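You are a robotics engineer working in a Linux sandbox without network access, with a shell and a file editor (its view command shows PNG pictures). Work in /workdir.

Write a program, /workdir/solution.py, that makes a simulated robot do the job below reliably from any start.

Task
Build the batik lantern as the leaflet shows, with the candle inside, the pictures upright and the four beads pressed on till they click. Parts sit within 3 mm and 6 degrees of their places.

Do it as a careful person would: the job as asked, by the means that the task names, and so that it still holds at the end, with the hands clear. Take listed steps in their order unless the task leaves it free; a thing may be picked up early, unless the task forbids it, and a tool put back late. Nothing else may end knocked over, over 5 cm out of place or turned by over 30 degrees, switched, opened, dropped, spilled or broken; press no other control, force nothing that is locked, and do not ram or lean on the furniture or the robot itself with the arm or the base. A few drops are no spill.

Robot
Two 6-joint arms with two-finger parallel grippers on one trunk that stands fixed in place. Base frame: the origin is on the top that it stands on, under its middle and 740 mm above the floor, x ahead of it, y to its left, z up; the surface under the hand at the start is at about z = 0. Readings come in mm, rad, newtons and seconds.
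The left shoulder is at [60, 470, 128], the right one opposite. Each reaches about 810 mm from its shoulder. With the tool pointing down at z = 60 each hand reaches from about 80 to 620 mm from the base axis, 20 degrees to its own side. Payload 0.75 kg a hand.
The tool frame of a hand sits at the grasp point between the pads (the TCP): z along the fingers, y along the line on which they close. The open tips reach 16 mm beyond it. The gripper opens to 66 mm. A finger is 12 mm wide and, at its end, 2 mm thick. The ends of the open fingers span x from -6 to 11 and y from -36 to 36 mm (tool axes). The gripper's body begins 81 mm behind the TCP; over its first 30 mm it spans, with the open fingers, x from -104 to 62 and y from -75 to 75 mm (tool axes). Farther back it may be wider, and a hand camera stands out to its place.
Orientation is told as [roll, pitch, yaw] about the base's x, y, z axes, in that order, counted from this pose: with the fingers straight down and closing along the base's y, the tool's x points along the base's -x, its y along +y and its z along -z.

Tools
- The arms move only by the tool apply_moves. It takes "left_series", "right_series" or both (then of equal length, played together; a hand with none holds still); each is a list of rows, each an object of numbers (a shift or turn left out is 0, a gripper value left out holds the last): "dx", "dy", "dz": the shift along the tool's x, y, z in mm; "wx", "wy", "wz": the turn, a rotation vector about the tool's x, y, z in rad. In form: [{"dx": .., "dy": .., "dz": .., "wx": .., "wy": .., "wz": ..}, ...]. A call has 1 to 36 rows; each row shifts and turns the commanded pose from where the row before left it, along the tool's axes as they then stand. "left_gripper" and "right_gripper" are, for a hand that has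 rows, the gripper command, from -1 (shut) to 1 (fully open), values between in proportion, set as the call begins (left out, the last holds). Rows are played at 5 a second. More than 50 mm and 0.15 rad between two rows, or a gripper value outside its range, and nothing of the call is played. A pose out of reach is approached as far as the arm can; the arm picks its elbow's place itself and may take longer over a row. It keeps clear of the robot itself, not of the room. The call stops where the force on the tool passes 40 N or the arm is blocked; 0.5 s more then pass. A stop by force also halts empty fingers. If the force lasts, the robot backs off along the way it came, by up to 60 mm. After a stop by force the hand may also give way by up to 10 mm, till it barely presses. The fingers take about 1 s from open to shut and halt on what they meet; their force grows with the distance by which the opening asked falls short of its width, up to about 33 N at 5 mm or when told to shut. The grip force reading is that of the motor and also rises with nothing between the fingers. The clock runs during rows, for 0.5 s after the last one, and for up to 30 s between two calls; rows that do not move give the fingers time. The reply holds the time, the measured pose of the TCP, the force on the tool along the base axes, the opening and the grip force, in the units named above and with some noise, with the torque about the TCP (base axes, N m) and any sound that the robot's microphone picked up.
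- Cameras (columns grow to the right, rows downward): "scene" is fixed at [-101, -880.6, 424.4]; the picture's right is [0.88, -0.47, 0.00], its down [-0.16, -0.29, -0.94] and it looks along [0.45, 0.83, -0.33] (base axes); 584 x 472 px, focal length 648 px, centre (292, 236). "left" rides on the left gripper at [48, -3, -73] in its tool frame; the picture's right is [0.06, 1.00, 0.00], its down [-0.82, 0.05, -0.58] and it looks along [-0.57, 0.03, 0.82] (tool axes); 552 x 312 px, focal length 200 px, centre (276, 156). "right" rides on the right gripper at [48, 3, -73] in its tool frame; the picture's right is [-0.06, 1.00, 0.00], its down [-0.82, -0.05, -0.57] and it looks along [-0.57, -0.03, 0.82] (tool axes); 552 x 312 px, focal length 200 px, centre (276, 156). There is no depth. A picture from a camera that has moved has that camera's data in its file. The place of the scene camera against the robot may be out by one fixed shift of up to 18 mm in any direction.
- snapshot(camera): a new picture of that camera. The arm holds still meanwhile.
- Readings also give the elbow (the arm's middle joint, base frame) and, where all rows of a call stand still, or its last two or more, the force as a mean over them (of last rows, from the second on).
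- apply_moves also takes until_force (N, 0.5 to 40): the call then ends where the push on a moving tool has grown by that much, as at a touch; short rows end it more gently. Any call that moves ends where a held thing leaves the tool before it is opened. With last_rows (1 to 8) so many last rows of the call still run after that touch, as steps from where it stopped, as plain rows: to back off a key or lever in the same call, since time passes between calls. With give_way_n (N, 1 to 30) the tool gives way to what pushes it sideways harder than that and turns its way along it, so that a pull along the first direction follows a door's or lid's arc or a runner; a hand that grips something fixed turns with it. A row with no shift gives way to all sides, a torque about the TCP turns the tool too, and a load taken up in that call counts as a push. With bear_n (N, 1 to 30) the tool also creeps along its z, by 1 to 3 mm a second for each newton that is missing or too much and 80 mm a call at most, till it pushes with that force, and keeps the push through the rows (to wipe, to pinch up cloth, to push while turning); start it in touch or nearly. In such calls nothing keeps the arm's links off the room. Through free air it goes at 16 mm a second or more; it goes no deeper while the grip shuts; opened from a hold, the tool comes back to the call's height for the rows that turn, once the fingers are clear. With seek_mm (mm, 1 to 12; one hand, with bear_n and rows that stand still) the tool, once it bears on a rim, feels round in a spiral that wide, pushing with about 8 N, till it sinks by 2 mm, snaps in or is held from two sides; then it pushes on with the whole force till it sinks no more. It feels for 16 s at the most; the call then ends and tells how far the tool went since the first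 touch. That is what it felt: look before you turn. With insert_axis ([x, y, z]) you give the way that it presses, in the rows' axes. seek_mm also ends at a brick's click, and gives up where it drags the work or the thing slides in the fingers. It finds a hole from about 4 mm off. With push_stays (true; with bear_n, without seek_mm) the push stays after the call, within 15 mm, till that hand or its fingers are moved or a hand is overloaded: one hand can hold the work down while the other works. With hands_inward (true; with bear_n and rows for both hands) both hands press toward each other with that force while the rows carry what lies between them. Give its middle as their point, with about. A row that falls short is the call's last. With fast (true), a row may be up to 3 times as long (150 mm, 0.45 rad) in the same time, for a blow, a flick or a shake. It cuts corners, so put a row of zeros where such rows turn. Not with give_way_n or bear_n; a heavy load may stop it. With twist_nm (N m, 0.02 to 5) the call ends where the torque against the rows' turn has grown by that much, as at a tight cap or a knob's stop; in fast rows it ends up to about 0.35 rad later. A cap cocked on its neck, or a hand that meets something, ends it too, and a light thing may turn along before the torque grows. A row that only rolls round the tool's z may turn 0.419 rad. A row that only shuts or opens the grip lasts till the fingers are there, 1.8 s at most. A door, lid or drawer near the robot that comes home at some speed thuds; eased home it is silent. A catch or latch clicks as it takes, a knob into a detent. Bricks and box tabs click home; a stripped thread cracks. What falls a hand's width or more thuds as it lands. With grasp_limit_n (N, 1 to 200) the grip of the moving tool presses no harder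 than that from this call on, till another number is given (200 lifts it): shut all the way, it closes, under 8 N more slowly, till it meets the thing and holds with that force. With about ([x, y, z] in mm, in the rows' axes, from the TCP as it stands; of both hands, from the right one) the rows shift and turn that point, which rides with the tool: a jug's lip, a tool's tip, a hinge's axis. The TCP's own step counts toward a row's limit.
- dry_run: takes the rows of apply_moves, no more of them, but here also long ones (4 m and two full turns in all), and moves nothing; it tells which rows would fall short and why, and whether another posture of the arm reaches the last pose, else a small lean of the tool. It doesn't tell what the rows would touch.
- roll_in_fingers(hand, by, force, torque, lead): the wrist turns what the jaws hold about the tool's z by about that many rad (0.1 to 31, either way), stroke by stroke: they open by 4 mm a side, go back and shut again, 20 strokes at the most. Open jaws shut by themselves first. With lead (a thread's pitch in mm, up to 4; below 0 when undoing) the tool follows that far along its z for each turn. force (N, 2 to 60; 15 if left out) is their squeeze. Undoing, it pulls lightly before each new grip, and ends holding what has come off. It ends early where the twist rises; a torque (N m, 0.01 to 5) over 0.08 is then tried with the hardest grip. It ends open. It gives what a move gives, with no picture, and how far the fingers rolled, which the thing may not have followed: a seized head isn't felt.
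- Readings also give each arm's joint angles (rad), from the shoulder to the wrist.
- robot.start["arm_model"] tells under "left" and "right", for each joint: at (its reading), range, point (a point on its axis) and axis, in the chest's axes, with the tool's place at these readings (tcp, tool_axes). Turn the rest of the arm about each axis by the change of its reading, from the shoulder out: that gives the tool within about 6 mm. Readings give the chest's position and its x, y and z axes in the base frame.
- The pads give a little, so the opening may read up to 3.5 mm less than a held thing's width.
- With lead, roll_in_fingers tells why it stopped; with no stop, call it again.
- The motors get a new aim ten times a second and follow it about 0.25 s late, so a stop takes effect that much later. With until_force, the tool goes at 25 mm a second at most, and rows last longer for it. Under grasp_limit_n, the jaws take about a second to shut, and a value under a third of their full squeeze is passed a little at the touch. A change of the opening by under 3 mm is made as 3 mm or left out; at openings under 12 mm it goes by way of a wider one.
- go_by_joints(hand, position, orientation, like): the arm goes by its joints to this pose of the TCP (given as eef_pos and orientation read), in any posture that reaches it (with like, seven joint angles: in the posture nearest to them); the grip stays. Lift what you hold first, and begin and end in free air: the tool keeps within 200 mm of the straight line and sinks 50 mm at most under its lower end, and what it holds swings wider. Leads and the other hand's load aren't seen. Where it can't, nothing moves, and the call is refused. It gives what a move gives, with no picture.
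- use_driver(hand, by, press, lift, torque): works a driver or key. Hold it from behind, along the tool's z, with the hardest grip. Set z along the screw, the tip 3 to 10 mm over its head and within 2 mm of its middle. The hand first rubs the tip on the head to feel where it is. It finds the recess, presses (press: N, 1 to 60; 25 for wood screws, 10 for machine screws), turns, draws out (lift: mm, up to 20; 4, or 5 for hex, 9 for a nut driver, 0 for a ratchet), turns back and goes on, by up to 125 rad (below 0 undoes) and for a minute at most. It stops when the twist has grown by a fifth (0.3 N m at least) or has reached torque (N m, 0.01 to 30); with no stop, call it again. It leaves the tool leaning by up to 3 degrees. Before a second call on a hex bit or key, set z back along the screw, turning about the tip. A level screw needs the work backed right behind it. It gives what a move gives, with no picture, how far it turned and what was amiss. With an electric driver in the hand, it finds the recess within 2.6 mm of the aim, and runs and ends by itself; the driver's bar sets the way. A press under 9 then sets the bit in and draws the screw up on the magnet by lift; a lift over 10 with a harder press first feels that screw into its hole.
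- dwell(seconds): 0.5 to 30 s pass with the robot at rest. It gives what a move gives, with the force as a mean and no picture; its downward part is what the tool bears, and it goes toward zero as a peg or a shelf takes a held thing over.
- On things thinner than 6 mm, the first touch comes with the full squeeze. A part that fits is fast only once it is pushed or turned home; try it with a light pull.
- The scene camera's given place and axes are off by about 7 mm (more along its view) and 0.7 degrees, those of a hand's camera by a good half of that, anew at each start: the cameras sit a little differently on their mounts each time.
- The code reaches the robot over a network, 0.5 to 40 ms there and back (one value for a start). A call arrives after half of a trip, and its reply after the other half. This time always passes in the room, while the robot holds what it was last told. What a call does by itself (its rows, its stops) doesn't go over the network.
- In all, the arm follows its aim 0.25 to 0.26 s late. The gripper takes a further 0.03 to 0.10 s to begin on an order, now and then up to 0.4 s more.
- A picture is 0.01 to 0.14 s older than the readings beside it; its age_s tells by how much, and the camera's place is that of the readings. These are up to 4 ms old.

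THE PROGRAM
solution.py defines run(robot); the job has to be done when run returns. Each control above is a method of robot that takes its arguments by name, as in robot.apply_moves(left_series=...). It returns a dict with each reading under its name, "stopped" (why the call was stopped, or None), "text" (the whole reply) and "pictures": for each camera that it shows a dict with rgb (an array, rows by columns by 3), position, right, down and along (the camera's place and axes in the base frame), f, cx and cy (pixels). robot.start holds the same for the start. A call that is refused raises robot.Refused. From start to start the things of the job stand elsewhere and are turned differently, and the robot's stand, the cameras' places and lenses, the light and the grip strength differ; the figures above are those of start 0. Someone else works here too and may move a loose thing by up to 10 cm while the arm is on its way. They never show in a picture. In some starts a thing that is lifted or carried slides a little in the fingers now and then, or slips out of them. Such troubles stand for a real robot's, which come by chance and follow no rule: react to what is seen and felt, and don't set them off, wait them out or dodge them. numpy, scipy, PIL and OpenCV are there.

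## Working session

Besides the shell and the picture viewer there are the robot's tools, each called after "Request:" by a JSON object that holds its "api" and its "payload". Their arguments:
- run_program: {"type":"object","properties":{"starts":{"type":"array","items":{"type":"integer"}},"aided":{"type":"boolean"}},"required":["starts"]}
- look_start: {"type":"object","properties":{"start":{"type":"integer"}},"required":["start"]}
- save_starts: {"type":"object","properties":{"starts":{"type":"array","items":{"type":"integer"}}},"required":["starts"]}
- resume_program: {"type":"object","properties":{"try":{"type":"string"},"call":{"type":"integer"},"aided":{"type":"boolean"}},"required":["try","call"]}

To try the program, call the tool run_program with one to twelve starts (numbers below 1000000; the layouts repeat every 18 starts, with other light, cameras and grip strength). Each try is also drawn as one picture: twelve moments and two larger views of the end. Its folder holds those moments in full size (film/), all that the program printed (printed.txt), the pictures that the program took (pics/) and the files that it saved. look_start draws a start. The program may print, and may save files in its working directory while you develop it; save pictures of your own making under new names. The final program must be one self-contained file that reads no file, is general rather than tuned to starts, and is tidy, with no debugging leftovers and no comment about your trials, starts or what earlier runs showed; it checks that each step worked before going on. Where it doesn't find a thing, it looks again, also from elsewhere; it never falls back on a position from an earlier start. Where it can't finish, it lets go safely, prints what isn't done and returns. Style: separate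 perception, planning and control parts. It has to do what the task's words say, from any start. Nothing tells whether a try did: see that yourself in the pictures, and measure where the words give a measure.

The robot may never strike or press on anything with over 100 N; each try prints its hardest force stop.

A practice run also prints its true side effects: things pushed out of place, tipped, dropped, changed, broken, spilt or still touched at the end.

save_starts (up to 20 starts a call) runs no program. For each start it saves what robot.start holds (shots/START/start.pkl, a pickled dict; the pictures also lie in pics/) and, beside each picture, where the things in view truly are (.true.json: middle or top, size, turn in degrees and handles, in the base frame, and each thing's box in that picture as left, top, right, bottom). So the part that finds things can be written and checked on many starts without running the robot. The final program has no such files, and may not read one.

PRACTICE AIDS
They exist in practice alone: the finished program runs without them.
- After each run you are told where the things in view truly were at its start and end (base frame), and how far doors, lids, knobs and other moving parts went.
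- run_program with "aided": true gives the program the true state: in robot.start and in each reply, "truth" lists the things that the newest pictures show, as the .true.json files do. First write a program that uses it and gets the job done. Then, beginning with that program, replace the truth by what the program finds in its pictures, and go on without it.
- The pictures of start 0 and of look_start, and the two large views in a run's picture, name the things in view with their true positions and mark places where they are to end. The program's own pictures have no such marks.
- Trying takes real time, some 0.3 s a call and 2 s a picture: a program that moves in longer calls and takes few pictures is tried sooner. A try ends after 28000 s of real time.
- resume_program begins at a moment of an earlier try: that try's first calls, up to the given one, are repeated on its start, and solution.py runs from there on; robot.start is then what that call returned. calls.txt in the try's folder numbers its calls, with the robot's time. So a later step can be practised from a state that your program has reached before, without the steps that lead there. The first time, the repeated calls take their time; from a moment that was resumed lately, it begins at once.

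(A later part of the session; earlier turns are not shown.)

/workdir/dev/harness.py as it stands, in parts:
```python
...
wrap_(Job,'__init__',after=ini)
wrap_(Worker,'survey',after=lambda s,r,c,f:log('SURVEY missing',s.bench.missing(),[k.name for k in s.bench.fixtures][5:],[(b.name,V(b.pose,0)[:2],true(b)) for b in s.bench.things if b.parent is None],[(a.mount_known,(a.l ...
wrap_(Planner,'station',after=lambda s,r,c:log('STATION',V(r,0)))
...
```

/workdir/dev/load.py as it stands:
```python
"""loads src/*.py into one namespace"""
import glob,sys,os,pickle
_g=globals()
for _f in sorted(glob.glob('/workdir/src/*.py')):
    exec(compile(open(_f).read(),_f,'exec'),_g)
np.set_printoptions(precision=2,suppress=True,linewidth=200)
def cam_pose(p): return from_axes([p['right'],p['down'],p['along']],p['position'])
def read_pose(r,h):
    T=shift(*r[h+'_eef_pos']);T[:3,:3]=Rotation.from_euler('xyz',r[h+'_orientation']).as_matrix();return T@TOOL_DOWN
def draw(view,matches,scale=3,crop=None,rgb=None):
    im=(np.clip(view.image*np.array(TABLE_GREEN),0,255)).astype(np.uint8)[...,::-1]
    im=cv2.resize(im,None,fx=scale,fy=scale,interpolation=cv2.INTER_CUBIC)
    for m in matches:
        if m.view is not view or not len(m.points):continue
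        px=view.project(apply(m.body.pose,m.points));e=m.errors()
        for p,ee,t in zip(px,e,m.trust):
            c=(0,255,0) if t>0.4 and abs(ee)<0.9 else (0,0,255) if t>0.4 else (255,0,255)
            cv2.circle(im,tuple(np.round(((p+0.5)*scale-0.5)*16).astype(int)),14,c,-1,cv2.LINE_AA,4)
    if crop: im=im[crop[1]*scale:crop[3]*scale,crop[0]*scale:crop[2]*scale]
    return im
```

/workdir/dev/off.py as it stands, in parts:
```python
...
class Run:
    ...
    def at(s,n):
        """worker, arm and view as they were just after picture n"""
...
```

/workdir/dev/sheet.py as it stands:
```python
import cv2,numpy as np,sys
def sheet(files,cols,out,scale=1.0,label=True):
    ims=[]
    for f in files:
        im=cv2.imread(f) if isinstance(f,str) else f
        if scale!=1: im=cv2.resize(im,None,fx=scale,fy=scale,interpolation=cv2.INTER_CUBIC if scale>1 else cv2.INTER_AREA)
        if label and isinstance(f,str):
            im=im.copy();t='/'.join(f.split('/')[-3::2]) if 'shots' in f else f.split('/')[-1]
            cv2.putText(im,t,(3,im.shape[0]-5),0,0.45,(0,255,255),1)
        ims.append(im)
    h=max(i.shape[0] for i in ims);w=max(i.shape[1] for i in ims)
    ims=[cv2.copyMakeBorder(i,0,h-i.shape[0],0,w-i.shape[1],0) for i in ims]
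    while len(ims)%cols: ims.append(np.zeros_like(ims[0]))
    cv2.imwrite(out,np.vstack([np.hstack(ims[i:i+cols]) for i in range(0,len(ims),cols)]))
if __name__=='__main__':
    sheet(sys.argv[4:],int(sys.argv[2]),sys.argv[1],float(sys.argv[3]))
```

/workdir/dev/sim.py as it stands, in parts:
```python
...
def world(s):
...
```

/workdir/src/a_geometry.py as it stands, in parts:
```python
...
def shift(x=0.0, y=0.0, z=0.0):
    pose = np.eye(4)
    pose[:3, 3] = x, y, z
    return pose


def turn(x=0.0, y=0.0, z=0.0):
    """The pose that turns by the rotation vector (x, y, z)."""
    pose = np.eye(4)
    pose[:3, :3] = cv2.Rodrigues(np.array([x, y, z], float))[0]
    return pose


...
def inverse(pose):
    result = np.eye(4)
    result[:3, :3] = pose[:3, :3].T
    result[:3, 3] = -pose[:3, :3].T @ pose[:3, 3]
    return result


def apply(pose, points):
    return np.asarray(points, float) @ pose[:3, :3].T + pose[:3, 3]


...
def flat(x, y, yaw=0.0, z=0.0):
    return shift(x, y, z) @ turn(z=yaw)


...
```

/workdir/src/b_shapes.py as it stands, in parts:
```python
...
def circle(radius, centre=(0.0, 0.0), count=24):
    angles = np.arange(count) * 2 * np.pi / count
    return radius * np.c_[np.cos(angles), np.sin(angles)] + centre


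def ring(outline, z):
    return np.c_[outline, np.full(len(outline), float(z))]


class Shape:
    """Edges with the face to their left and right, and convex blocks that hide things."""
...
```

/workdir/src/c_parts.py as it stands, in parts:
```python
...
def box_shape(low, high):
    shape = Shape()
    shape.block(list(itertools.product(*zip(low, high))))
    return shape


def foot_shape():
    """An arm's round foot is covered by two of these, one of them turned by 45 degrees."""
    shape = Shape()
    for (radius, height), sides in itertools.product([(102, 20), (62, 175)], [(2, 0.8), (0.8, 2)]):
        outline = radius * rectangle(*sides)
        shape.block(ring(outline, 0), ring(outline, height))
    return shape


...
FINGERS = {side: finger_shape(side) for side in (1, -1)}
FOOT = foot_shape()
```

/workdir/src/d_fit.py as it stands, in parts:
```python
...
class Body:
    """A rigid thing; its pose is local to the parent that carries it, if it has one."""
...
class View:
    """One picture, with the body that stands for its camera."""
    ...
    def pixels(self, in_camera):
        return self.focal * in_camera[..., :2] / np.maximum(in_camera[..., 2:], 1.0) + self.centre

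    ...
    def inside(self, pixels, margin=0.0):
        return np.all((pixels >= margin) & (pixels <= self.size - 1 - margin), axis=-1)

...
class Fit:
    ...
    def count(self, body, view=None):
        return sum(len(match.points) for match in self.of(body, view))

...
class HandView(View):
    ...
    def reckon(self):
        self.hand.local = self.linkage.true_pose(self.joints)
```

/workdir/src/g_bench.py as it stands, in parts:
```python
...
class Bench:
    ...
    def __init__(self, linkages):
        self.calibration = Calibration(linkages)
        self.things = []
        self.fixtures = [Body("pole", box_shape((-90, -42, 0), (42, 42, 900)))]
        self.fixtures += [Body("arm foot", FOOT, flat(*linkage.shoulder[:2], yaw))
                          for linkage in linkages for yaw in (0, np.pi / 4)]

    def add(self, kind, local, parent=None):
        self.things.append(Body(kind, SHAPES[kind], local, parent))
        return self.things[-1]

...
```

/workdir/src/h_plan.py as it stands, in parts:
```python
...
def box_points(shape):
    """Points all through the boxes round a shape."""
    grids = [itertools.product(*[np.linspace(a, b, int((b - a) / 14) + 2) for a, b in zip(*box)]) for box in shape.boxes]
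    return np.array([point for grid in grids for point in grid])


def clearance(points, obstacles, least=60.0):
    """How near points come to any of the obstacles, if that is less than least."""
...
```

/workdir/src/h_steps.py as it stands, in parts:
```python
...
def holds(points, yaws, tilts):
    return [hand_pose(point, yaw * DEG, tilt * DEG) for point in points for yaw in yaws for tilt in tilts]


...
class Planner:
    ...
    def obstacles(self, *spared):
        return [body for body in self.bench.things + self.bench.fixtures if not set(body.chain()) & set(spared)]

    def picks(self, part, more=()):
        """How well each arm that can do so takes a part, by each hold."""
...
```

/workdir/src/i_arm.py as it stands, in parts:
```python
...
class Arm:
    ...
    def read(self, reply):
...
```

View /workdir/v/a.png

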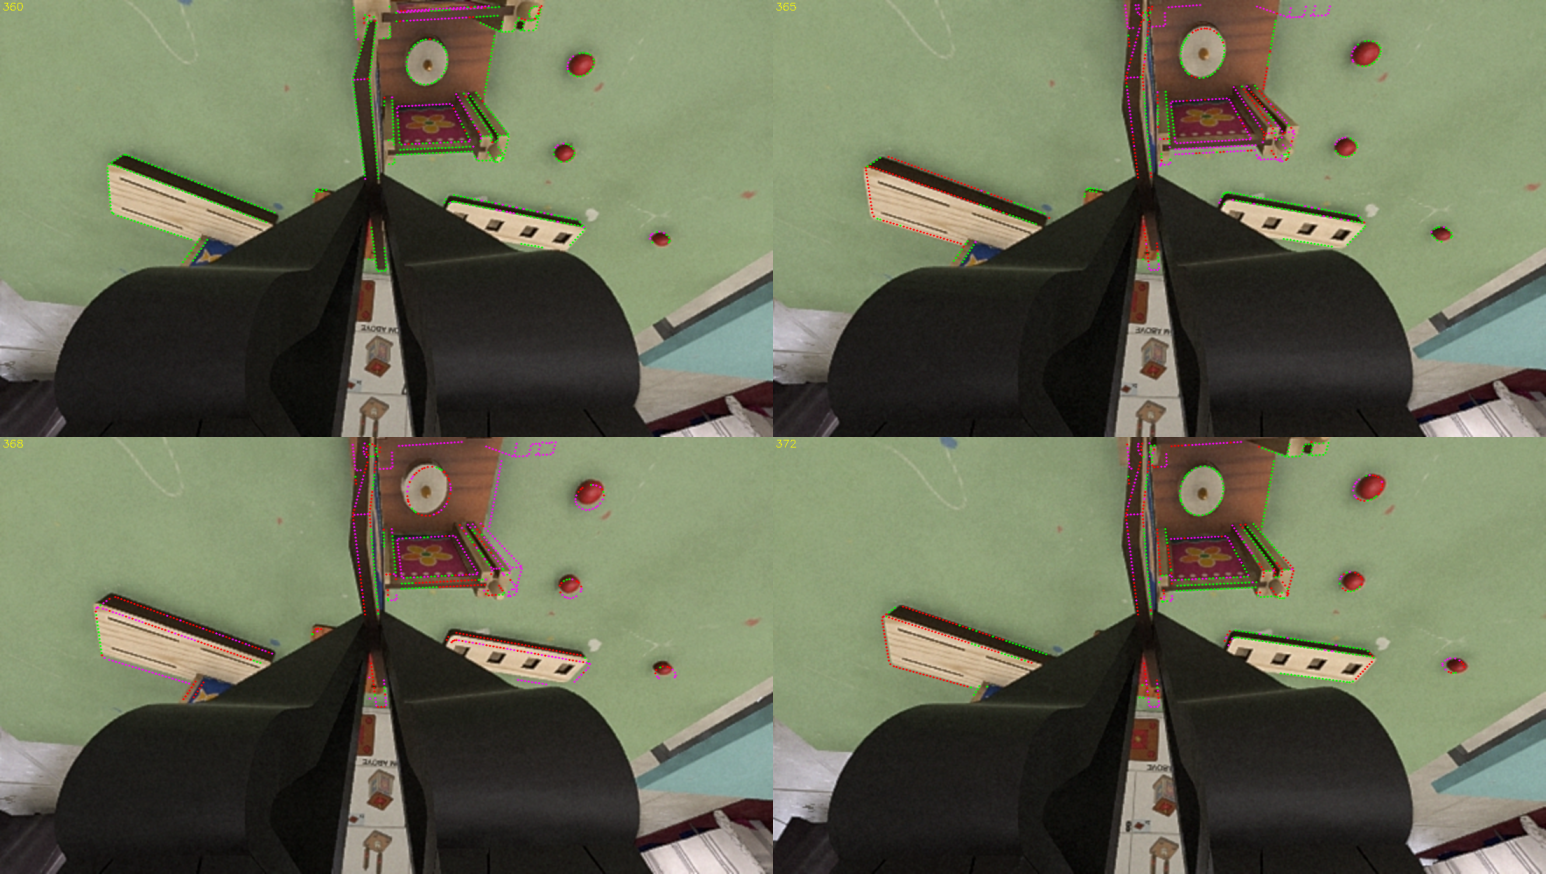

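```bash
cd /workdir/dev; cat sim.py t20.py layouts.py; export OMP_NUM_THREADS=1 OPENBLAS_NUM_THREADS=1; python - <<'EOF'
from off import *
r=Run('027_start7')
for n in range(143,153):
    name,k,q=r.L[n]
    if name=='snapshot':
        print(n,'snap',[(t['name'][:8],np.round(t['centre'],1).tolist(),t['tilt']) for t in q['truth'] if t['name'] in('lantern base',)][:3]);continue
    s='left' if 'left_series' in k else 'right'
    print(n,s,q[s+'_eef_pos'],q[s+'_contact_force'],q[s+'_opening'],len(k.get(s+'_series',[])),q['stopped'],q.get('heard'),q['clock'])
EOF
grep -v "look\|seat \|aligned" ../runs/027_start7/trace.txt | cut -c1-520 | head -24
```

```text
"""offline: layouts from truth"""
from load import *
import json,time
NM={'lantern base':'base','lantern roof':'roof','grooved post':'post','corner bead':'bead','battery candle':'candle'}
def V(T):
    v=to_vector(T);return np.r_[v[:3],v[3:]/DEG].round(0)
def world(s):
    T={}
    for c in ['scene','left','right']:
        for t in json.load(open(f'/workdir/shots/{s}/pics/000_{c}.true.json'))['things']:T[(t['name'],tuple(t['centre']))]=t
    class R:start=pickle.load(open(f'/workdir/shots/{s}/start.pkl','rb'))
    arms=[Arm(R,h) for h in('left','right')];B=Bench([a.linkage for a in arms])
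    P=lambda t:flat(*t['centre'][:2],t['yaw']*DEG,t['foot_top_z'][0])
    for t in T.values():
        k=NM.get(t['name'],t['name'])
        if k in SHAPES and 'rack' not in k:B.add(k,P(t))
    po=B.all('post');d=max((a.place-b.place for a in po for b in po),key=np.linalg.norm)
    r=B.add('post rack',flat(*np.mean([p.place for p in po],0)[:2],np.arctan2(d[1],d[0])))
    for p in po:p.attach(r)
    pa=B.all('flower pane','fish pane');r=B.add('pane rack',flat(*np.mean([p.place for p in pa],0)[:2],yaw_of(pa[0].pose)))
    for p in pa:p.attach(r)
    xs=max(max(t['centre'][0]+(70 if 'lantern' in t['name'] else 20) for t in T.values() if abs(t['centre'][1])<260 and t['name']!='leaflet')+5,500)
    B.fixtures.append(Body("leaflet", box_shape((0, -215, 0), (100, 215, 285)), flat(xs,0) @ turn(y=LEAFLET_LEAN)))
    return arms,B
from sim import *
import load
def tryroute(P,arm,a,b,op,held=None,hold=None):
    pts=hand_points(op)
    if held:pts=np.vstack([pts,apply(inverse(hold),box_points(held.shape))])
    try:return str(len(route(arm.linkage,a,b,pts,P.obstacles(held))))
    except Trouble:return 'X'
def do(P,mv,parent,rim,at):
    arm,part=mv.arm,mv.part;H=HANDLING[part.name];part.pose=mv.pose;o=''
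    for k in P.arms:
        if k is not arm:
            R=hand_pose((270,k.sign*440,280),-k.sign*90*DEG)
            if gap(at[k],R)[0]>1:o+='p'+tryroute(P,k,at[k],R,36);at[k]=R
    A=shift(z=H.above+APPROACH)@mv.pose@mv.hold
    o+=tryroute(P,arm,at[arm],A,H.opening)
    o+=tryroute(P,arm,shift(z=32)@mv.pose@mv.hold,shift(z=rim+APPROACH)@mv.place@mv.hold,H.width,part,mv.hold)
    part.parent=parent;part.pose=mv.place;at[arm]=shift(z=H.above+20)@mv.place@mv.hold
    return '%s%s %.1f t%.0f r%s'%(part.name[:2],arm.side[0].upper(),mv.cost,tilt_of(mv.hold@TOOL_DOWN)/DEG,o)
for s in map(int,sys.argv[1:]):
    arms,B=world(s);P=Planner(arms,B);t=time.time();base=B.one('base');at={a:hand_pose((270,a.sign*440,280),-a.sign*90*DEG) for a in arms};o=[]
    try:
        S=P.station();o.append('%ds %s'%(time.time()-t,V(S)[[0,1,5]]))
        for p in B.all('roof','candle','bead'):
            if P.in_the_way(p,S):
                mv=P.move_aside(p,S)
                o.append('aside '+(do(P,mv,None,0,at)+str(V(mv.place)[:2]) if mv else p.name+' NONE'))
        if gap(S,base.pose)[0]>0:o.append(do(P,P.next_move([base],[S]),None,0,at))
        base.local=max(quarter_turns(base.local),key=lambda p:np.linalg.norm((p@SLOTS[0])[:2,3]-B.one('post rack').place[:2]))
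        for k,places in STEPS.items():
            for i in range(len(B.all(k))):
                o.append(do(P,P.next_move([p for p in B.all(k) if p.parent is not base],[base.pose@l for l in places[i:]]),base,HANDLING[k].rim,at))
    except Trouble as e:o.append('TROUBLE '+str(e))
    print(s,'%ds'%(time.time()-t),' | '.join(o),flush=True)
import json,pickle,numpy as np,cv2
tiles=[]
for s in range(18):
    T={}
    th=[]
    for c in ['scene','left','right']:
        for t in json.load(open(f'shots/{s}/pics/000_{c}.true.json'))['things']:
            T[(t['name'],tuple(t['centre']))]=t
    st=pickle.load(open(f'shots/{s}/start.pkl','rb'))
    print('---',s,len(T),st['left_eef_pos'],st['right_eef_pos'],st['pictures']['scene']['position'],st['pictures']['left']['f'])
    im=np.full((330,520,3),255,np.uint8)
    P=lambda x,y:(int(260-y*0.42),int(290-x*0.42))
    for k,t in sorted(T.items()):
        print('  ',t['name'],t['centre'],t['size'],t['yaw'],t['tilt'])
        c=t['centre'];a=np.radians(t['yaw']);R=np.array([[np.cos(a),-np.sin(a)],[np.sin(a),np.cos(a)]])
        pts=[P(*(np.array(c[:2])+R@np.array([i*t['size'][0]/2,j*t['size'][1]/2]))) for i,j in[(1,1),(1,-1),(-1,-1),(-1,1)]]
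        col={'lantern base':(0,100,200),'battery candle':(0,200,200),'grooved post':(0,0,0),'flower pane':(200,0,200),'fish pane':(255,0,0),'lantern roof':(0,0,255),'corner bead':(0,0,150)}.get(t['name'],(120,120,120))
        cv2.polylines(im,[np.array(pts)],True,col,1)
    for y in(470,-470): cv2.circle(im,P(60,y),20,(0,0,0),1)
    cv2.putText(im,str(s),(5,20),0,0.7,(0,0,0),2)
    cv2.drawMarker(im,P(0,0),(0,0,0))
    cv2.rectangle(im,(0,0),(519,329),(0,0,0))
    tiles.append(im)
cv2.imwrite('v/layouts.png',np.vstack([np.hstack(tiles[i*3:i*3+3]) for i in range(6)]))
ims=[cv2.imread(f'shots/{s}/pics/000_scene.png') for s in range(18)]
print([i.shape for i in ims])
143 right [372.2, -144.1, 42.4] [1.6, 1.2, 1.9] 55.8 5 None None 312.5
144 snap [('lantern ', [390.0, -173.0, 9.0], 0)]
145 right [373.8, -144.7, 32.4] [1.2, 0.3, 2.0] 55.8 3 None None 313.6
146 right [373.4, -143.7, 28.1] [0.4, 0.2, 2.4] 55.8 3 None None 314.8
147 right [373.0, -143.8, 27.0] [1.0, 0.6, 2.2] 55.8 3 None None 315.9
148 right [372.7, -144.3, 25.0] [-2.3, -1.9, 5.0] 42.0 7 None None 318.0
149 right [372.7, -143.6, 54.8] [1.2, 2.1, 1.1] 0.0 10 stopped in row 10 (right hand): the held thing left the tool; the commanded pose is now the measured one None 320.9
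150 right [372.7, -143.7, 54.6] [1.2, 1.8, 0.4] 0.0 3 None None 322.0
151 right [372.4, -143.9, 54.5] [1.2, 1.8, 1.0] 56.1 5 None None 324.4
152 right [371.5, -144.6, 120.4] [0.2, -0.1, -3.3] 56.1 8 None None 326.5
49 SURVEY missing [] ['leaflet'] [('base', [395.0, -167.0], 'err[5, 6, 0] tilt0'), ('roof', [147.0, -262.0], 'err[7, 2, 0] tilt0'), ('post rack', [346.0, 123.0], ''), ('pane rack', [480.0, -383.0], 'err[9, 8, 0] tilt0'), ('candle', [102.0, 281.0], 'err[-4, 2, 0] tilt0'), ('bead', [206.0, 24.0], 'err[0, 2, 0] tilt0'), ('bead', [151.0, 18.0], 'err[0, 1, 0] tilt0'), ('bead', [465.0, 140.0], 'err[-2, 8, 0] tilt0'), ('bead', [259.0, 161.0], 'err[-2, 4, 0] tilt0')] [(True, [1.7, 0.0, -0.2, -1.6, 1.8, -4.4]), (True, [1.9,
49 STATION [215.0, -35.0, 0.0, 0.0, 0.0, 15.0]
49 TAKE bead left cost 0.5 tilt 0 [206.0, 24.0] -> [175.0, 125.0]
59   taken [3.6, 0.0, 11.7, 0.0, 0.0, 0.0] 18.8
65    LOWER bead h -0.6 free 2.5 [(-0.7, 1.1, 3.2, 2.5), (-0.5, 1.0, -0.6, 10.5)]
69 TAKE bead left cost 0.3 tilt 0 [151.0, 18.0] -> [150.0, 175.0]
72 TROUBLE load.Lost: the bead is not where it was
118 SURVEY missing [] ['leaflet'] [('base', [394.0, -167.0], 'err[4, 6, 0] tilt0'), ('roof', [147.0, -263.0], 'err[7, 1, 0] tilt0'), ('post rack', [346.0, 123.0], ''), ('pane rack', [479.0, -384.0], 'err[8, 7, 0] tilt0'), ('candle', [102.0, 280.0], 'err[-4, 1, 0] tilt0'), ('bead', [175.0, 129.0], 'err[-1, 2, 0] tilt0'), ('bead', [465.0, 140.0], 'err[-2, 8, 0] tilt0'), ('bead', [259.0, 161.0], 'err[-2, 4, 0] tilt0'), ('bead', [97.0, -2.0], 'err[0, 0, 0] tilt0')] [(True, [1.7, 0.2, -0.4, -1.6, 1.8, -4.4]), (True, [1.
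118 STATION [215.0, -35.0, 0.0, 0.0, 0.0, 15.0]
118 TAKE bead right cost 0.9 tilt 34 [97.0, -2.0] -> [150.0, 200.0]
127   taken [4.5, 0.0, 11.7, 0.0, 0.2, 0.0] 18.9
135    LOWER bead h 0.5 free 2.5 [(-2.0, -3.0, 2.6, 2.1), (-0.3, -3.5, 0.7, 2.7), (1.5, -4.2, 0.9, 3.0), (2.6, -4.1, 0.5, 9.4)]
139 TAKE base right cost 0.3 tilt 0 [394.0, -167.0] -> [215.0, -35.0]
149 STOPPED stopped in row 10 (right hand): the held thing left the tool; the commanded pose is now the measured one
149 TROUBLE load.Lost: the base slipped out of the fingers
195 SURVEY missing [] ['leaflet'] [('base', [388.0, -164.0], 'err[1, 8, 28] tilt0'), ('roof', [147.0, -263.0], 'err[7, 1, 0] tilt0'), ('post rack', [346.0, 123.0], ''), ('pane rack', [479.0, -384.0], 'err[8, 7, 0] tilt0'), ('candle', [102.0, 280.0], 'err[-4, 1, 0] tilt0'), ('bead', [175.0, 129.0], 'err[-1, 2, 0] tilt0'), ('bead', [465.0, 139.0], 'err[-2, 7, 0] tilt0'), ('bead', [259.0, 160.0], 'err[-2, 3, 0] tilt0'), ('bead', [155.0, 201.0], 'err[-3, 2, 0] tilt0')] [(True, [1.6, 0.2, -0.4, -1.6, 1.8, -4.4]), (True,
195 STATION [215.0, -35.0, 0.0, 0.0, 0.0, 15.0]
195 TAKE base right cost 0.3 tilt 0 [388.0, -164.0] -> [215.0, -35.0]
198 TROUBLE load.Lost: the base is not where it was
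244 SURVEY missing [] ['leaflet'] [('base', [387.0, -162.0], 'err[0, 10, 28] tilt0'), ('roof', [147.0, -263.0], 'err[7, 1, 0] tilt0'), ('post rack', [346.0, 123.0], ''), ('pane rack', [479.0, -384.0], 'err[8, 7, 0] tilt0'), ('candle', [102.0, 280.0], 'err[-4, 1, 0] tilt0'), ('bead', [175.0, 128.0], 'err[-1, 1, 0] tilt0'), ('bead', [465.0, 139.0], 'err[-2, 7, 0] tilt0'), ('bead', [259.0, 160.0], 'err[-2, 3, 0] tilt0'), ('bead', [156.0, 201.0], 'err[-2, 2, 0] tilt0')] [(True, [1.6, 0.2, -0.3, -1.6, 1.7, -4.4]), (True
244 STATION [215.0, -35.0, 0.0, 0.0, 0.0, 15.0]
244 TAKE base right cost 0.3 tilt 0 [387.0, -162.0] -> [215.0, -35.0]
251 END ['1 x candle not in place', '4 x post not in place', '2 x flower pane not in place', '2 x fish pane not in place', '1 x roof not in place', '4 x bead not in place'] cpu 139 wall 613
```

```bash
cd /workdir/dev; export OMP_NUM_THREADS=1 OPENBLAS_NUM_THREADS=1; python - <<'EOF'
from off import *
r=Run('027_start8')
last=None
for n,(name,k,q) in enumerate(r.L):
    if name=='snapshot':
        b=[t['centre'] for t in q['truth'] if t['name']=='corner bead' and t['centre'][0]<112 and abs(t['centre'][1])<120]
        if b and b!=last:print(n,b);last=b
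EOF
python t20.py 11 8 7
```

```text
7 [[71.0, 83.0, 9.0]]
489 [[106.0, 6.0, 9.0]]
11 32s 14s [215. -22.  30.] | aside roL 0.4 t10 r00[375.  50.] | aside beR 1.0 t34 rp002[400. -75.] | baR 0.3 t0 r20 | caL 3.5 t34 rp003 | poL 0.5 t8 r22 | poL 0.5 t0 r02 | poL 0.3 t0 r02 | poL 0.4 t0 r00 | flR 0.4 t6 rp002 | flR 0.5 t12 r22 | fiR 0.5 t12 r02 | fiR 0.4 t6 r22 | roL 0.4 t10 rp202 | beR 0.9 t0 rp002 | beL 1.1 t12 rp002 | beL 0.9 t0 r20 | beL 1.2 t0 r03
8 21s 12s [215. -35.  15.] | aside beL 0.6 t0 r00[150. 125.] | baR 0.3 t0 rp000 | caL 1.4 t0 rp002 | poL 0.3 t0 r22 | poL 0.6 t8 r02 | poL 0.4 t8 r00 | poL 0.3 t0 r00 | flR 0.4 t6 rp002 | flR 0.5 t6 r22 | fiR 0.5 t6 r22 | fiR 0.6 t12 r22 | roR 0.3 t0 r22 | beL 0.9 t0 rp003 | beR 1.1 t12 rp022 | beL 0.9 t0 rp002
7 32s 19s [200. -48.   0.] | aside beL 0.5 t0 r22[200. 125.] | aside beL 0.3 t0 r23[150. 125.] | baR 0.3 t0 rp002 | caL 1.1 t0 rp000 | poL 0.5 t8 r22 | poL 0.5 t15 r02 | poL 0.3 t0 r00 | poL 0.3 t0 r02 | flR 0.5 t6 rp002 | flR 0.5 t6 r22 | fiR 0.4 t6 r22 | fiR 0.4 t6 r22 | roR 0.3 t0 r22 | beR 1.4 t12 r22 | beL 1.6 t24 rp002 | beL 0.9 t0 r22 | beL 0.9 t0 r22
```

```bash
cd /workdir; ls runs/027_start8 runs/027_start8/film; cat runs/027_start8/printed.txt | tail; ls v | head -50
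```

```text
runs/027_start8:
calls.txt
film
film.png
log.pkl
pics
printed.txt
solution.py
states.pkl
trace.txt

runs/027_start8/film:
00_0s.png
01_35s.png
02_70s.png
03_136s.png
04_171s.png
05_223s.png
06_282s.png
07_352s.png
08_441s.png
09_581s.png
10_722s.png
11_875s.png
Trouble: there is no free way for the arm.
Trouble: the bead is not where it was.
Trouble: no hand can bring the bead to its place.
Trouble: no hand can bring the bead to its place.
Trouble: no hand can bring the bead to its place.
Stopped: no hand can bring the bead to its place.
Not done: 2 x bead not in place
a.png
b.png
c.png
layouts.png
layouts.txt
p1.png
s1.png
```

View /workdir/runs/027_start8/film.png

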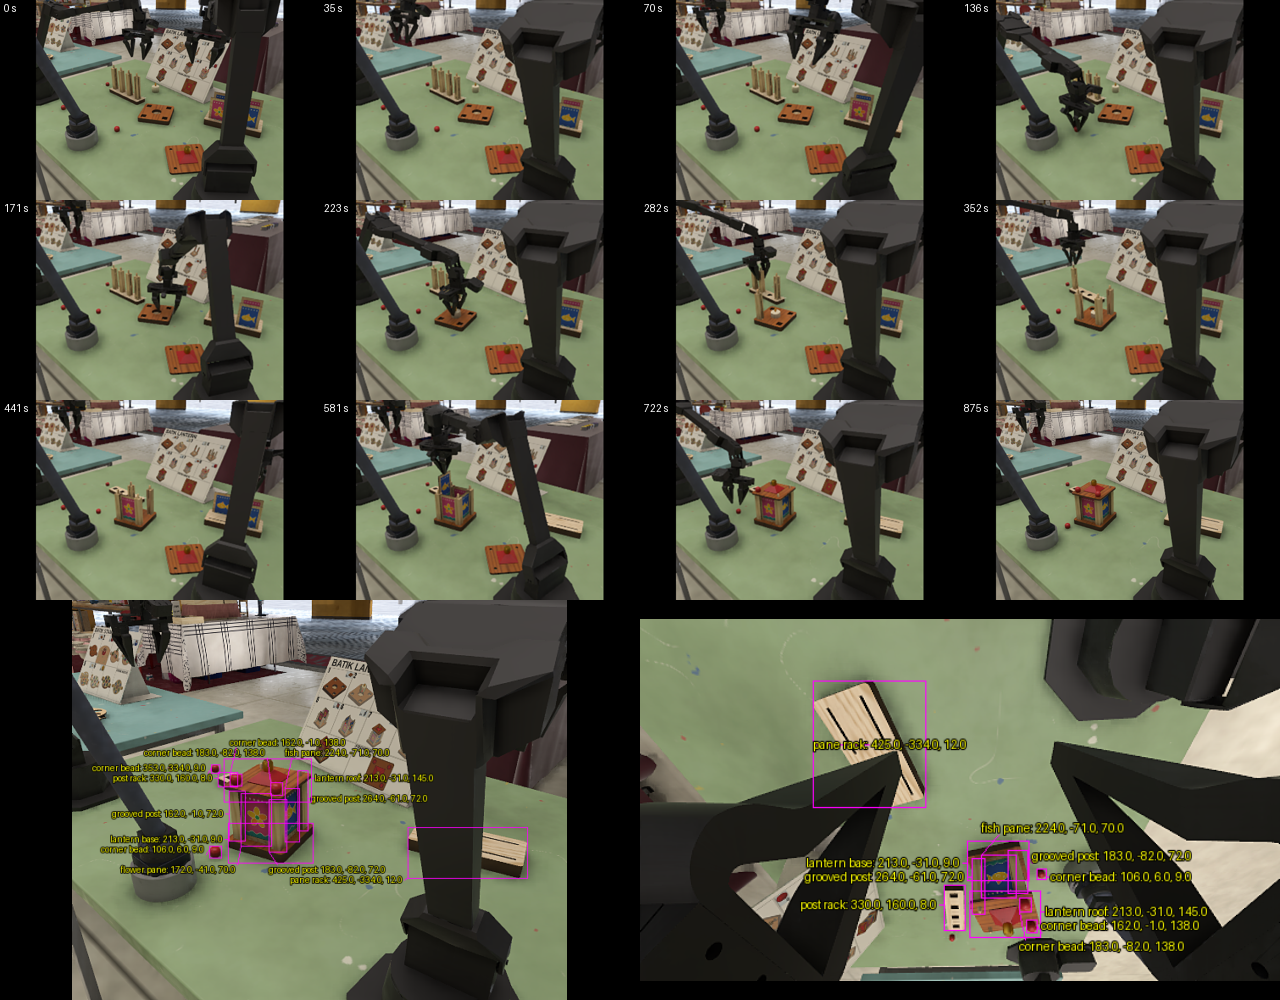

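```bash
cd /workdir/dev; export OMP_NUM_THREADS=1 OPENBLAS_NUM_THREADS=1; cat sheet.py; cat > t25.py <<'EOF'
from off import *
def pole_rings(lean=27,base=(0,0,55)):
    R=[ring(circle(45),0),ring(circle(45),30),ring(circle(36),60)]
    for h in (60,120,200,300,400):
        R.append(apply(shift(*base)@turn(y=-lean*DEG),ring(circle(22),h-40)))
    return R
ims=[]
def put(v,lab):
    im=np.clip(v.image*np.array(TABLE_GREEN)*1.4,0,255).astype(np.uint8)[...,::-1];im=cv2.resize(im,None,fx=1.4,fy=1.4)
    for R in pole_rings():
        s=apply(inverse(v.camera.pose),R)
        if s[:,2].min()>20:cv2.polylines(im,[(v.pixels(s)*1.4).round().astype(np.int32)],True,(0,255,255),1)
    cv2.putText(im,lab,(3,14),0,.5,(0,255,255),1);ims.append(cv2.resize(im,(772,436)) if im.shape[0]<500 else im[100:536,:772].copy())
for name in ['027_start8','027_start11','027_start2']:
    r=Run(name);W,a,v=r.at(52)
    for k,n in enumerate([n for n in r.S if n<49]):
        w,b,u=r.at(n);b.linkage.errors=W.arms[b.side=='right'].linkage.errors;u.camera.local=W.arms[b.side=='right'].mount;u.reckon()
        s=apply(inverse(u.camera.pose),(0,0,60))
        if s[2]>50 and u.inside(u.pixels(s),25) and sum(1 for _ in ims)<2*(1+['027_start8','027_start11','027_start2'].index(name))-0 and k%5==2:put(u,name+' %d'%n)
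for s in (0,8):
    st=pickle.load(open(f'/workdir/shots/{s}/start.pkl','rb'));p=st['pictures']['scene'];put(View(p,Body('c',local=cam_pose(p))),'scene %d'%s)
sheet(ims,2,'/workdir/v/a.png',0.9)
print(len(ims))
EOF
python t25.py; python - <<'EOF'
import pickle
for s in range(18):
    st=pickle.load(open(f'/workdir/shots/{s}/start.pkl','rb'));print(s,st['chest position'],st['arm_model']['left']['point'][1],st['arm_model']['right']['point'][1],end=' | ')
EOF
```

```text
import cv2,numpy as np,sys
def sheet(files,cols,out,scale=1.0,label=True):
    ims=[]
    for f in files:
        im=cv2.imread(f) if isinstance(f,str) else f
        if scale!=1: im=cv2.resize(im,None,fx=scale,fy=scale,interpolation=cv2.INTER_CUBIC if scale>1 else cv2.INTER_AREA)
        if label and isinstance(f,str):
            im=im.copy();t='/'.join(f.split('/')[-3::2]) if 'shots' in f else f.split('/')[-1]
            cv2.putText(im,t,(3,im.shape[0]-5),0,0.45,(0,255,255),1)
        ims.append(im)
    h=max(i.shape[0] for i in ims);w=max(i.shape[1] for i in ims)
    ims=[cv2.copyMakeBorder(i,0,h-i.shape[0],0,w-i.shape[1],0) for i in ims]
    while len(ims)%cols: ims.append(np.zeros_like(ims[0]))
    cv2.imwrite(out,np.vstack([np.hstack(ims[i:i+cols]) for i in range(0,len(ims),cols)]))
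if __name__=='__main__':
    sheet(sys.argv[4:],int(sys.argv[2]),sys.argv[1],float(sys.argv[3]))
8
0 [0.0, 0.1, 127.9] [60.0, 470.0, 0.0] [60.0, -470.0, 0.0] | 1 [0.2, 0.1, 128.0] [60.0, 470.0, 0.0] [60.0, -470.0, 0.0] | 2 [0.1, 0.0, 128.0] [60.0, 470.0, 0.0] [60.0, -470.0, 0.0] | 3 [-0.0, -0.2, 128.0] [60.0, 470.0, 0.0] [60.0, -470.0, 0.0] | 4 [-0.1, 0.0, 128.0] [60.0, 470.0, 0.0] [60.0, -470.0, 0.0] | 5 [-0.0, 0.1, 128.0] [60.0, 470.0, 0.0] [60.0, -470.0, 0.0] | 6 [0.2, -0.0, 128.2] [60.0, 470.0, 0.0] [60.0, -470.0, 0.0] | 7 [-0.0, 0.0, 128.0] [60.0, 470.0, 0.0] [60.0, -470.0, 0.0] | 8 [-0.1, 0.1, 128.1] [60.0, 470.0, 0.0] [60.0, -470.0, 0.0] | 9 [-0.1, 0.1, 127.9] [60.0, 470.0, 0.0] [60.0, -470.0, 0.0] | 10 [-0.1, -0.3, 128.0] [60.0, 470.0, 0.0] [60.0, -470.0, 0.0] | 11 [0.1, -0.1, 127.9] [60.0, 470.0, 0.0] [60.0, -470.0, 0.0] | 12 [0.0, 0.1, 128.0] [60.0, 470.0, 0.0] [60.0, -470.0, 0.0] | 13 [0.0, -0.2, 128.0] [60.0, 470.0, 0.0] [60.0, -470.0, 0.0] | 14 [0.1, -0.0, 127.8] [60.0, 470.0, 0.0] [60.0, -470.0, 0.0] | 15 [0.2, 0.1, 128.0] [60.0, 470.0, 0.0] [60.0, -470.0, 0.0] | 16 [0.1, 0.0, 127.9] [60.0, 470.0, 0.0] [60.0, -470.0, 0.0] | 17 [-0.1, -0.0, 128.0] [60.0, 470.0, 0.0] [60.0, -470.0, 0.0] | 
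```

View /workdir/v/a.png

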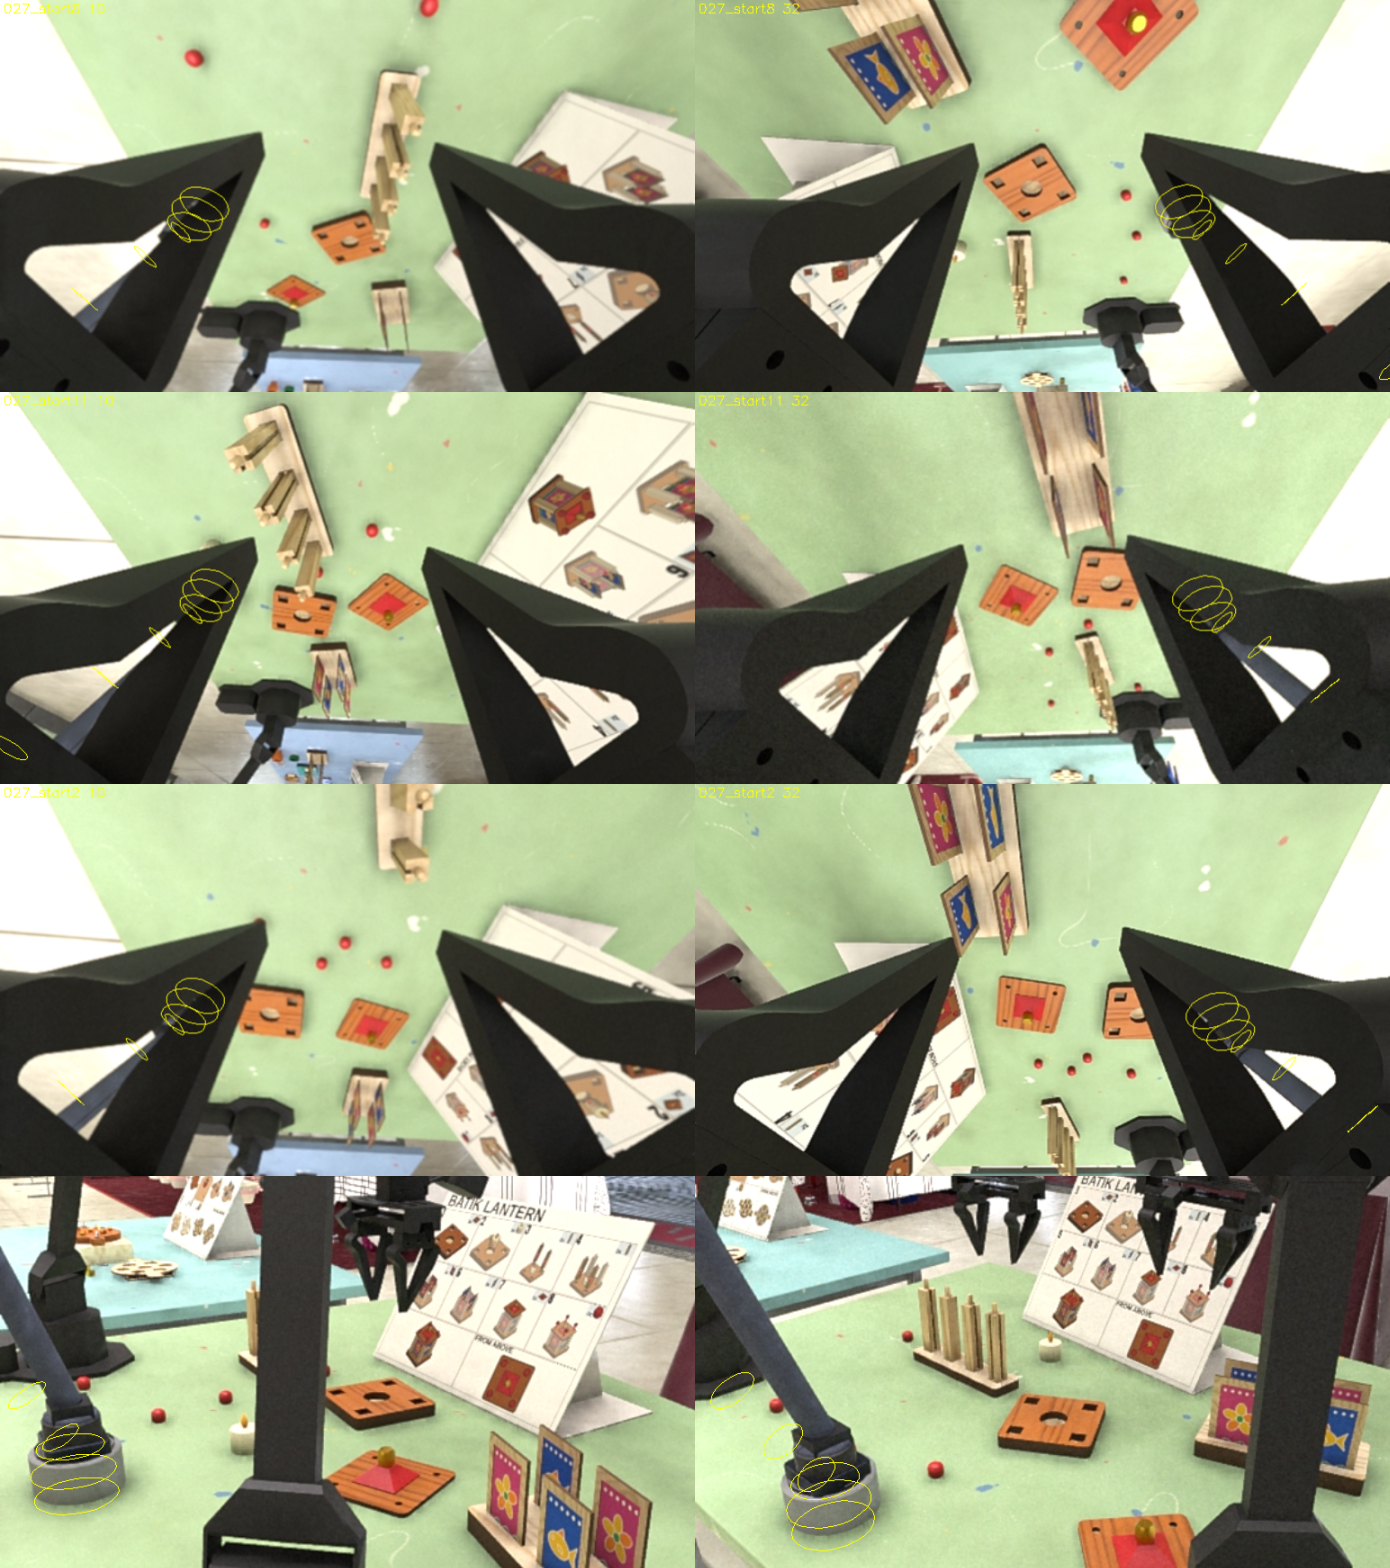

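```bash
cd /workdir; python - <<'EOF'
import re
def sub(f,a,b,n=1):
    s=open('src/'+f).read();assert s.count(a)>=1,(f,a);open('src/'+f,'w').write(s.replace(a,b) if n==0 else s.replace(a,b,n))
# pole
sub('c_parts.py','''def foot_shape():
    """An arm's round foot is covered by two of these, one of them turned by 45 degrees."""
    shape = Shape()
    for (radius, height), sides in itertools.product([(102, 20), (62, 175)], [(2, 0.8), (0.8, 2)]):''','''def foot_shape(*tiers):
    """A round foot, with the radius and height of each tier, is covered by this and its turn by 45 degrees."""
    shape = Shape()
    for (radius, height), sides in itertools.product(tiers, [(2, 0.8), (0.8, 2)]):''')
sub('c_parts.py','FOOT = foot_shape()','''ARM_FOOT = foot_shape((102, 20), (62, 175))
POLE_FOOT = foot_shape((52, 45), (42, 105))
POLE = box_shape((-40, -32, 0), (40, 32, 900))
POLE_POSE = shift(z=70) @ turn(y=-27 * DEG)''')
sub('g_bench.py','''        self.fixtures = [Body("pole", box_shape((-90, -42, 0), (42, 42, 900)))]
        self.fixtures += [Body("arm foot", FOOT, flat(*linkage.shoulder[:2], yaw))
                          for linkage in linkages for yaw in (0, np.pi / 4)]
''','''        feet = [(POLE_FOOT, (0, 0))] + [(ARM_FOOT, linkage.shoulder[:2]) for linkage in linkages]
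        self.fixtures = [Body("foot", shape, flat(*place, yaw)) for shape, place in feet for yaw in (0, np.pi / 4)]
        self.fixtures.append(Body("pole", POLE, POLE_POSE))
''')
EOF
sed -i 's/s.bench.fixtures\]\[5:\]/s.bench.fixtures][7:]/' dev/harness.py
cd dev; export OMP_NUM_THREADS=1 OPENBLAS_NUM_THREADS=1; cat > t26.py <<'EOF'
# map of pick costs for a bead round the lantern
from sim import *
arms,B=world(8);P=Planner(arms,B)
B.things=[t for t in B.things if 'rack' in t.name]
S=flat(215,-35,float(sys.argv[1])*DEG);base=B.add('base',S)
for k,pl in STEPS.items():
    if k!='bead':
        for p in pl:B.add(k,p,base)
bead=B.add('bead',flat(0,0))
H=HANDLING['bead'];H.holds=holds([(0,0,11.5)],[0],[0,12,24,34,44,52])
for x in range(330,40,-20):
    row=''
    for y in range(100,-171,-20):
        bead.local=flat(x,y)
        if clearance(apply(bead.pose,box_points(bead.shape)),P.obstacles(bead))<10:row+='     #   ';continue
        w=P.picks(bead)
        if not w:row+='    XX   ';continue
        c=np.min([c for c,_ in w.values()],0);row+=' %3.1f/%3.1f '%(min(c[:4].min(),9.9),min(c.min(),9.9))
    print('%3d'%x,row,flush=True)
EOF
python t26.py 15 > /tmp/a.txt & python t26.py 45 > /tmp/b.txt; wait; cat /tmp/a.txt; echo; cat /tmp/b.txt
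```

```text
330      #        #        #        #    1.0/0.7  0.5/0.5  0.9/0.5  0.7/0.4  0.5/0.4  0.5/0.4  0.4/0.4  0.4/0.4  0.3/0.3  0.2/0.2 
310      #        #        #        #    1.4/1.0  0.6/0.6  0.8/0.7  0.8/0.7  0.8/0.8      #    0.6/0.4  0.4/0.4  0.3/0.3  0.2/0.2 
290      #        #        #        #    0.9/0.8      #        #        #        #        #        #    0.4/0.4  0.3/0.3  0.3/0.3 
270  1.0/0.7  1.1/0.9      #        #        #        #        #        #        #        #        #    0.6/0.4  0.4/0.4  0.3/0.3 
250  0.5/0.5  0.5/0.5      #        #        #        #        #        #        #        #        #    0.7/0.5  0.4/0.4  0.3/0.3 
230  0.4/0.4  0.6/0.5  1.3/0.9      #        #        #        #        #        #        #        #    1.1/0.6  0.5/0.4  0.4/0.4 
210  0.4/0.4  0.9/0.4  2.5/0.7      #        #        #        #        #        #        #        #        #    0.6/0.4  0.4/0.4 
190  0.5/0.4  1.3/0.5  2.9/0.6      #        #        #        #        #        #        #        #        #    0.6/0.4  0.4/0.4 
170  0.5/0.4  1.0/0.4  1.4/0.4      #        #        #        #        #        #        #        #        #    1.0/0.5  0.5/0.4 
150  0.5/0.4  0.7/0.4  0.9/0.5  1.2/1.0      #        #        #        #        #        #        #    0.7/0.5  0.5/0.4  0.4/0.4 
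130  0.4/0.4  0.4/0.4  0.8/0.4  3.2/0.9      #        #        #        #    9.9/0.7  1.6/0.6  0.5/0.5  0.4/0.4  0.4/0.4  0.3/0.3 
110  0.2/0.2  0.3/0.3  1.1/0.4  3.5/0.7  9.9/3.3  9.9/4.7     XX    9.9/3.1  2.1/2.0  0.8/0.5  0.6/0.4  0.3/0.3  0.3/0.3  0.3/0.3 
 90  0.3/0.3  0.4/0.4  1.2/0.5  9.9/0.7  9.9/2.2     XX       XX       XX    3.5/1.1  1.2/0.7  0.5/0.4  0.3/0.3  0.2/0.2  0.2/0.2 
 70  0.3/0.3  0.3/0.3  0.6/0.6  1.1/1.0      #        #        #       XX    2.6/1.6  1.2/0.7  0.4/0.4  0.3/0.3  0.2/0.2  0.2/0.2 
 50  0.3/0.3  0.3/0.3  0.5/0.5      #        #        #        #        #    2.8/1.0  1.6/0.7  0.5/0.5  0.4/0.4  0.2/0.2  0.2/0.2 

330      #        #        #        #    0.8/0.8  0.5/0.5  0.6/0.5  0.6/0.5  0.5/0.4  0.4/0.4  0.4/0.4  0.3/0.3  0.2/0.2  0.1/0.1 
310      #        #        #        #    1.1/1.0  0.6/0.6      #        #        #    0.5/0.4  0.4/0.4  0.4/0.4  0.3/0.3  0.2/0.2 
290      #        #        #        #    0.6/0.6      #        #        #        #        #    0.5/0.4  0.4/0.4  0.4/0.4  0.3/0.3 
270  0.7/0.7  1.1/0.9  1.1/1.0  0.6/0.6      #        #        #        #        #        #        #    0.5/0.4  0.4/0.4  0.3/0.3 
250  0.5/0.5  0.5/0.5  0.6/0.6      #        #        #        #        #        #        #        #        #    0.5/0.4  0.4/0.4 
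230  0.4/0.4  0.5/0.5      #        #        #        #        #        #        #        #        #        #        #    0.4/0.4 
210  0.4/0.4  0.6/0.5      #        #        #        #        #        #        #        #        #        #        #    0.5/0.4 
190  0.5/0.4  1.1/0.5      #        #        #        #        #        #        #        #        #        #    1.3/0.6  0.6/0.4 
170  0.4/0.4  0.6/0.4  0.9/0.4      #        #        #        #        #        #        #        #    1.5/0.5  1.1/0.4  0.5/0.4 
150  0.3/0.3  0.5/0.4  0.7/0.5  0.9/0.9      #        #        #        #        #        #    1.0/0.5  0.9/0.4  0.5/0.4  0.4/0.4 
130  0.2/0.2  0.2/0.2  0.5/0.5  3.3/2.0  4.8/2.4      #        #        #        #    0.8/0.5  0.6/0.4  0.5/0.4  0.4/0.4  0.3/0.3 
110  0.2/0.2  0.2/0.2  0.7/0.5  3.5/1.0  9.9/3.1  9.9/4.4      #        #    2.1/1.5  0.6/0.5  0.5/0.4  0.4/0.4  0.2/0.2  0.2/0.2 
 90  0.2/0.2  0.3/0.3  0.4/0.4  1.1/0.6  9.9/1.2     XX       XX       XX    3.5/1.1  1.2/0.7  0.4/0.4  0.2/0.2  0.2/0.2  0.2/0.2 
 70  0.3/0.3  0.3/0.3  0.3/0.3  0.5/0.5      #        #        #       XX    9.9/1.6  1.2/0.7  0.5/0.5  0.3/0.3  0.2/0.2  0.2/0.2 
 50  0.3/0.3  0.3/0.3  0.5/0.5      #        #        #        #        #    2.8/1.0  0.6/0.6  0.3/0.3  0.3/0.3  0.2/0.2  0.2/0.2 
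```

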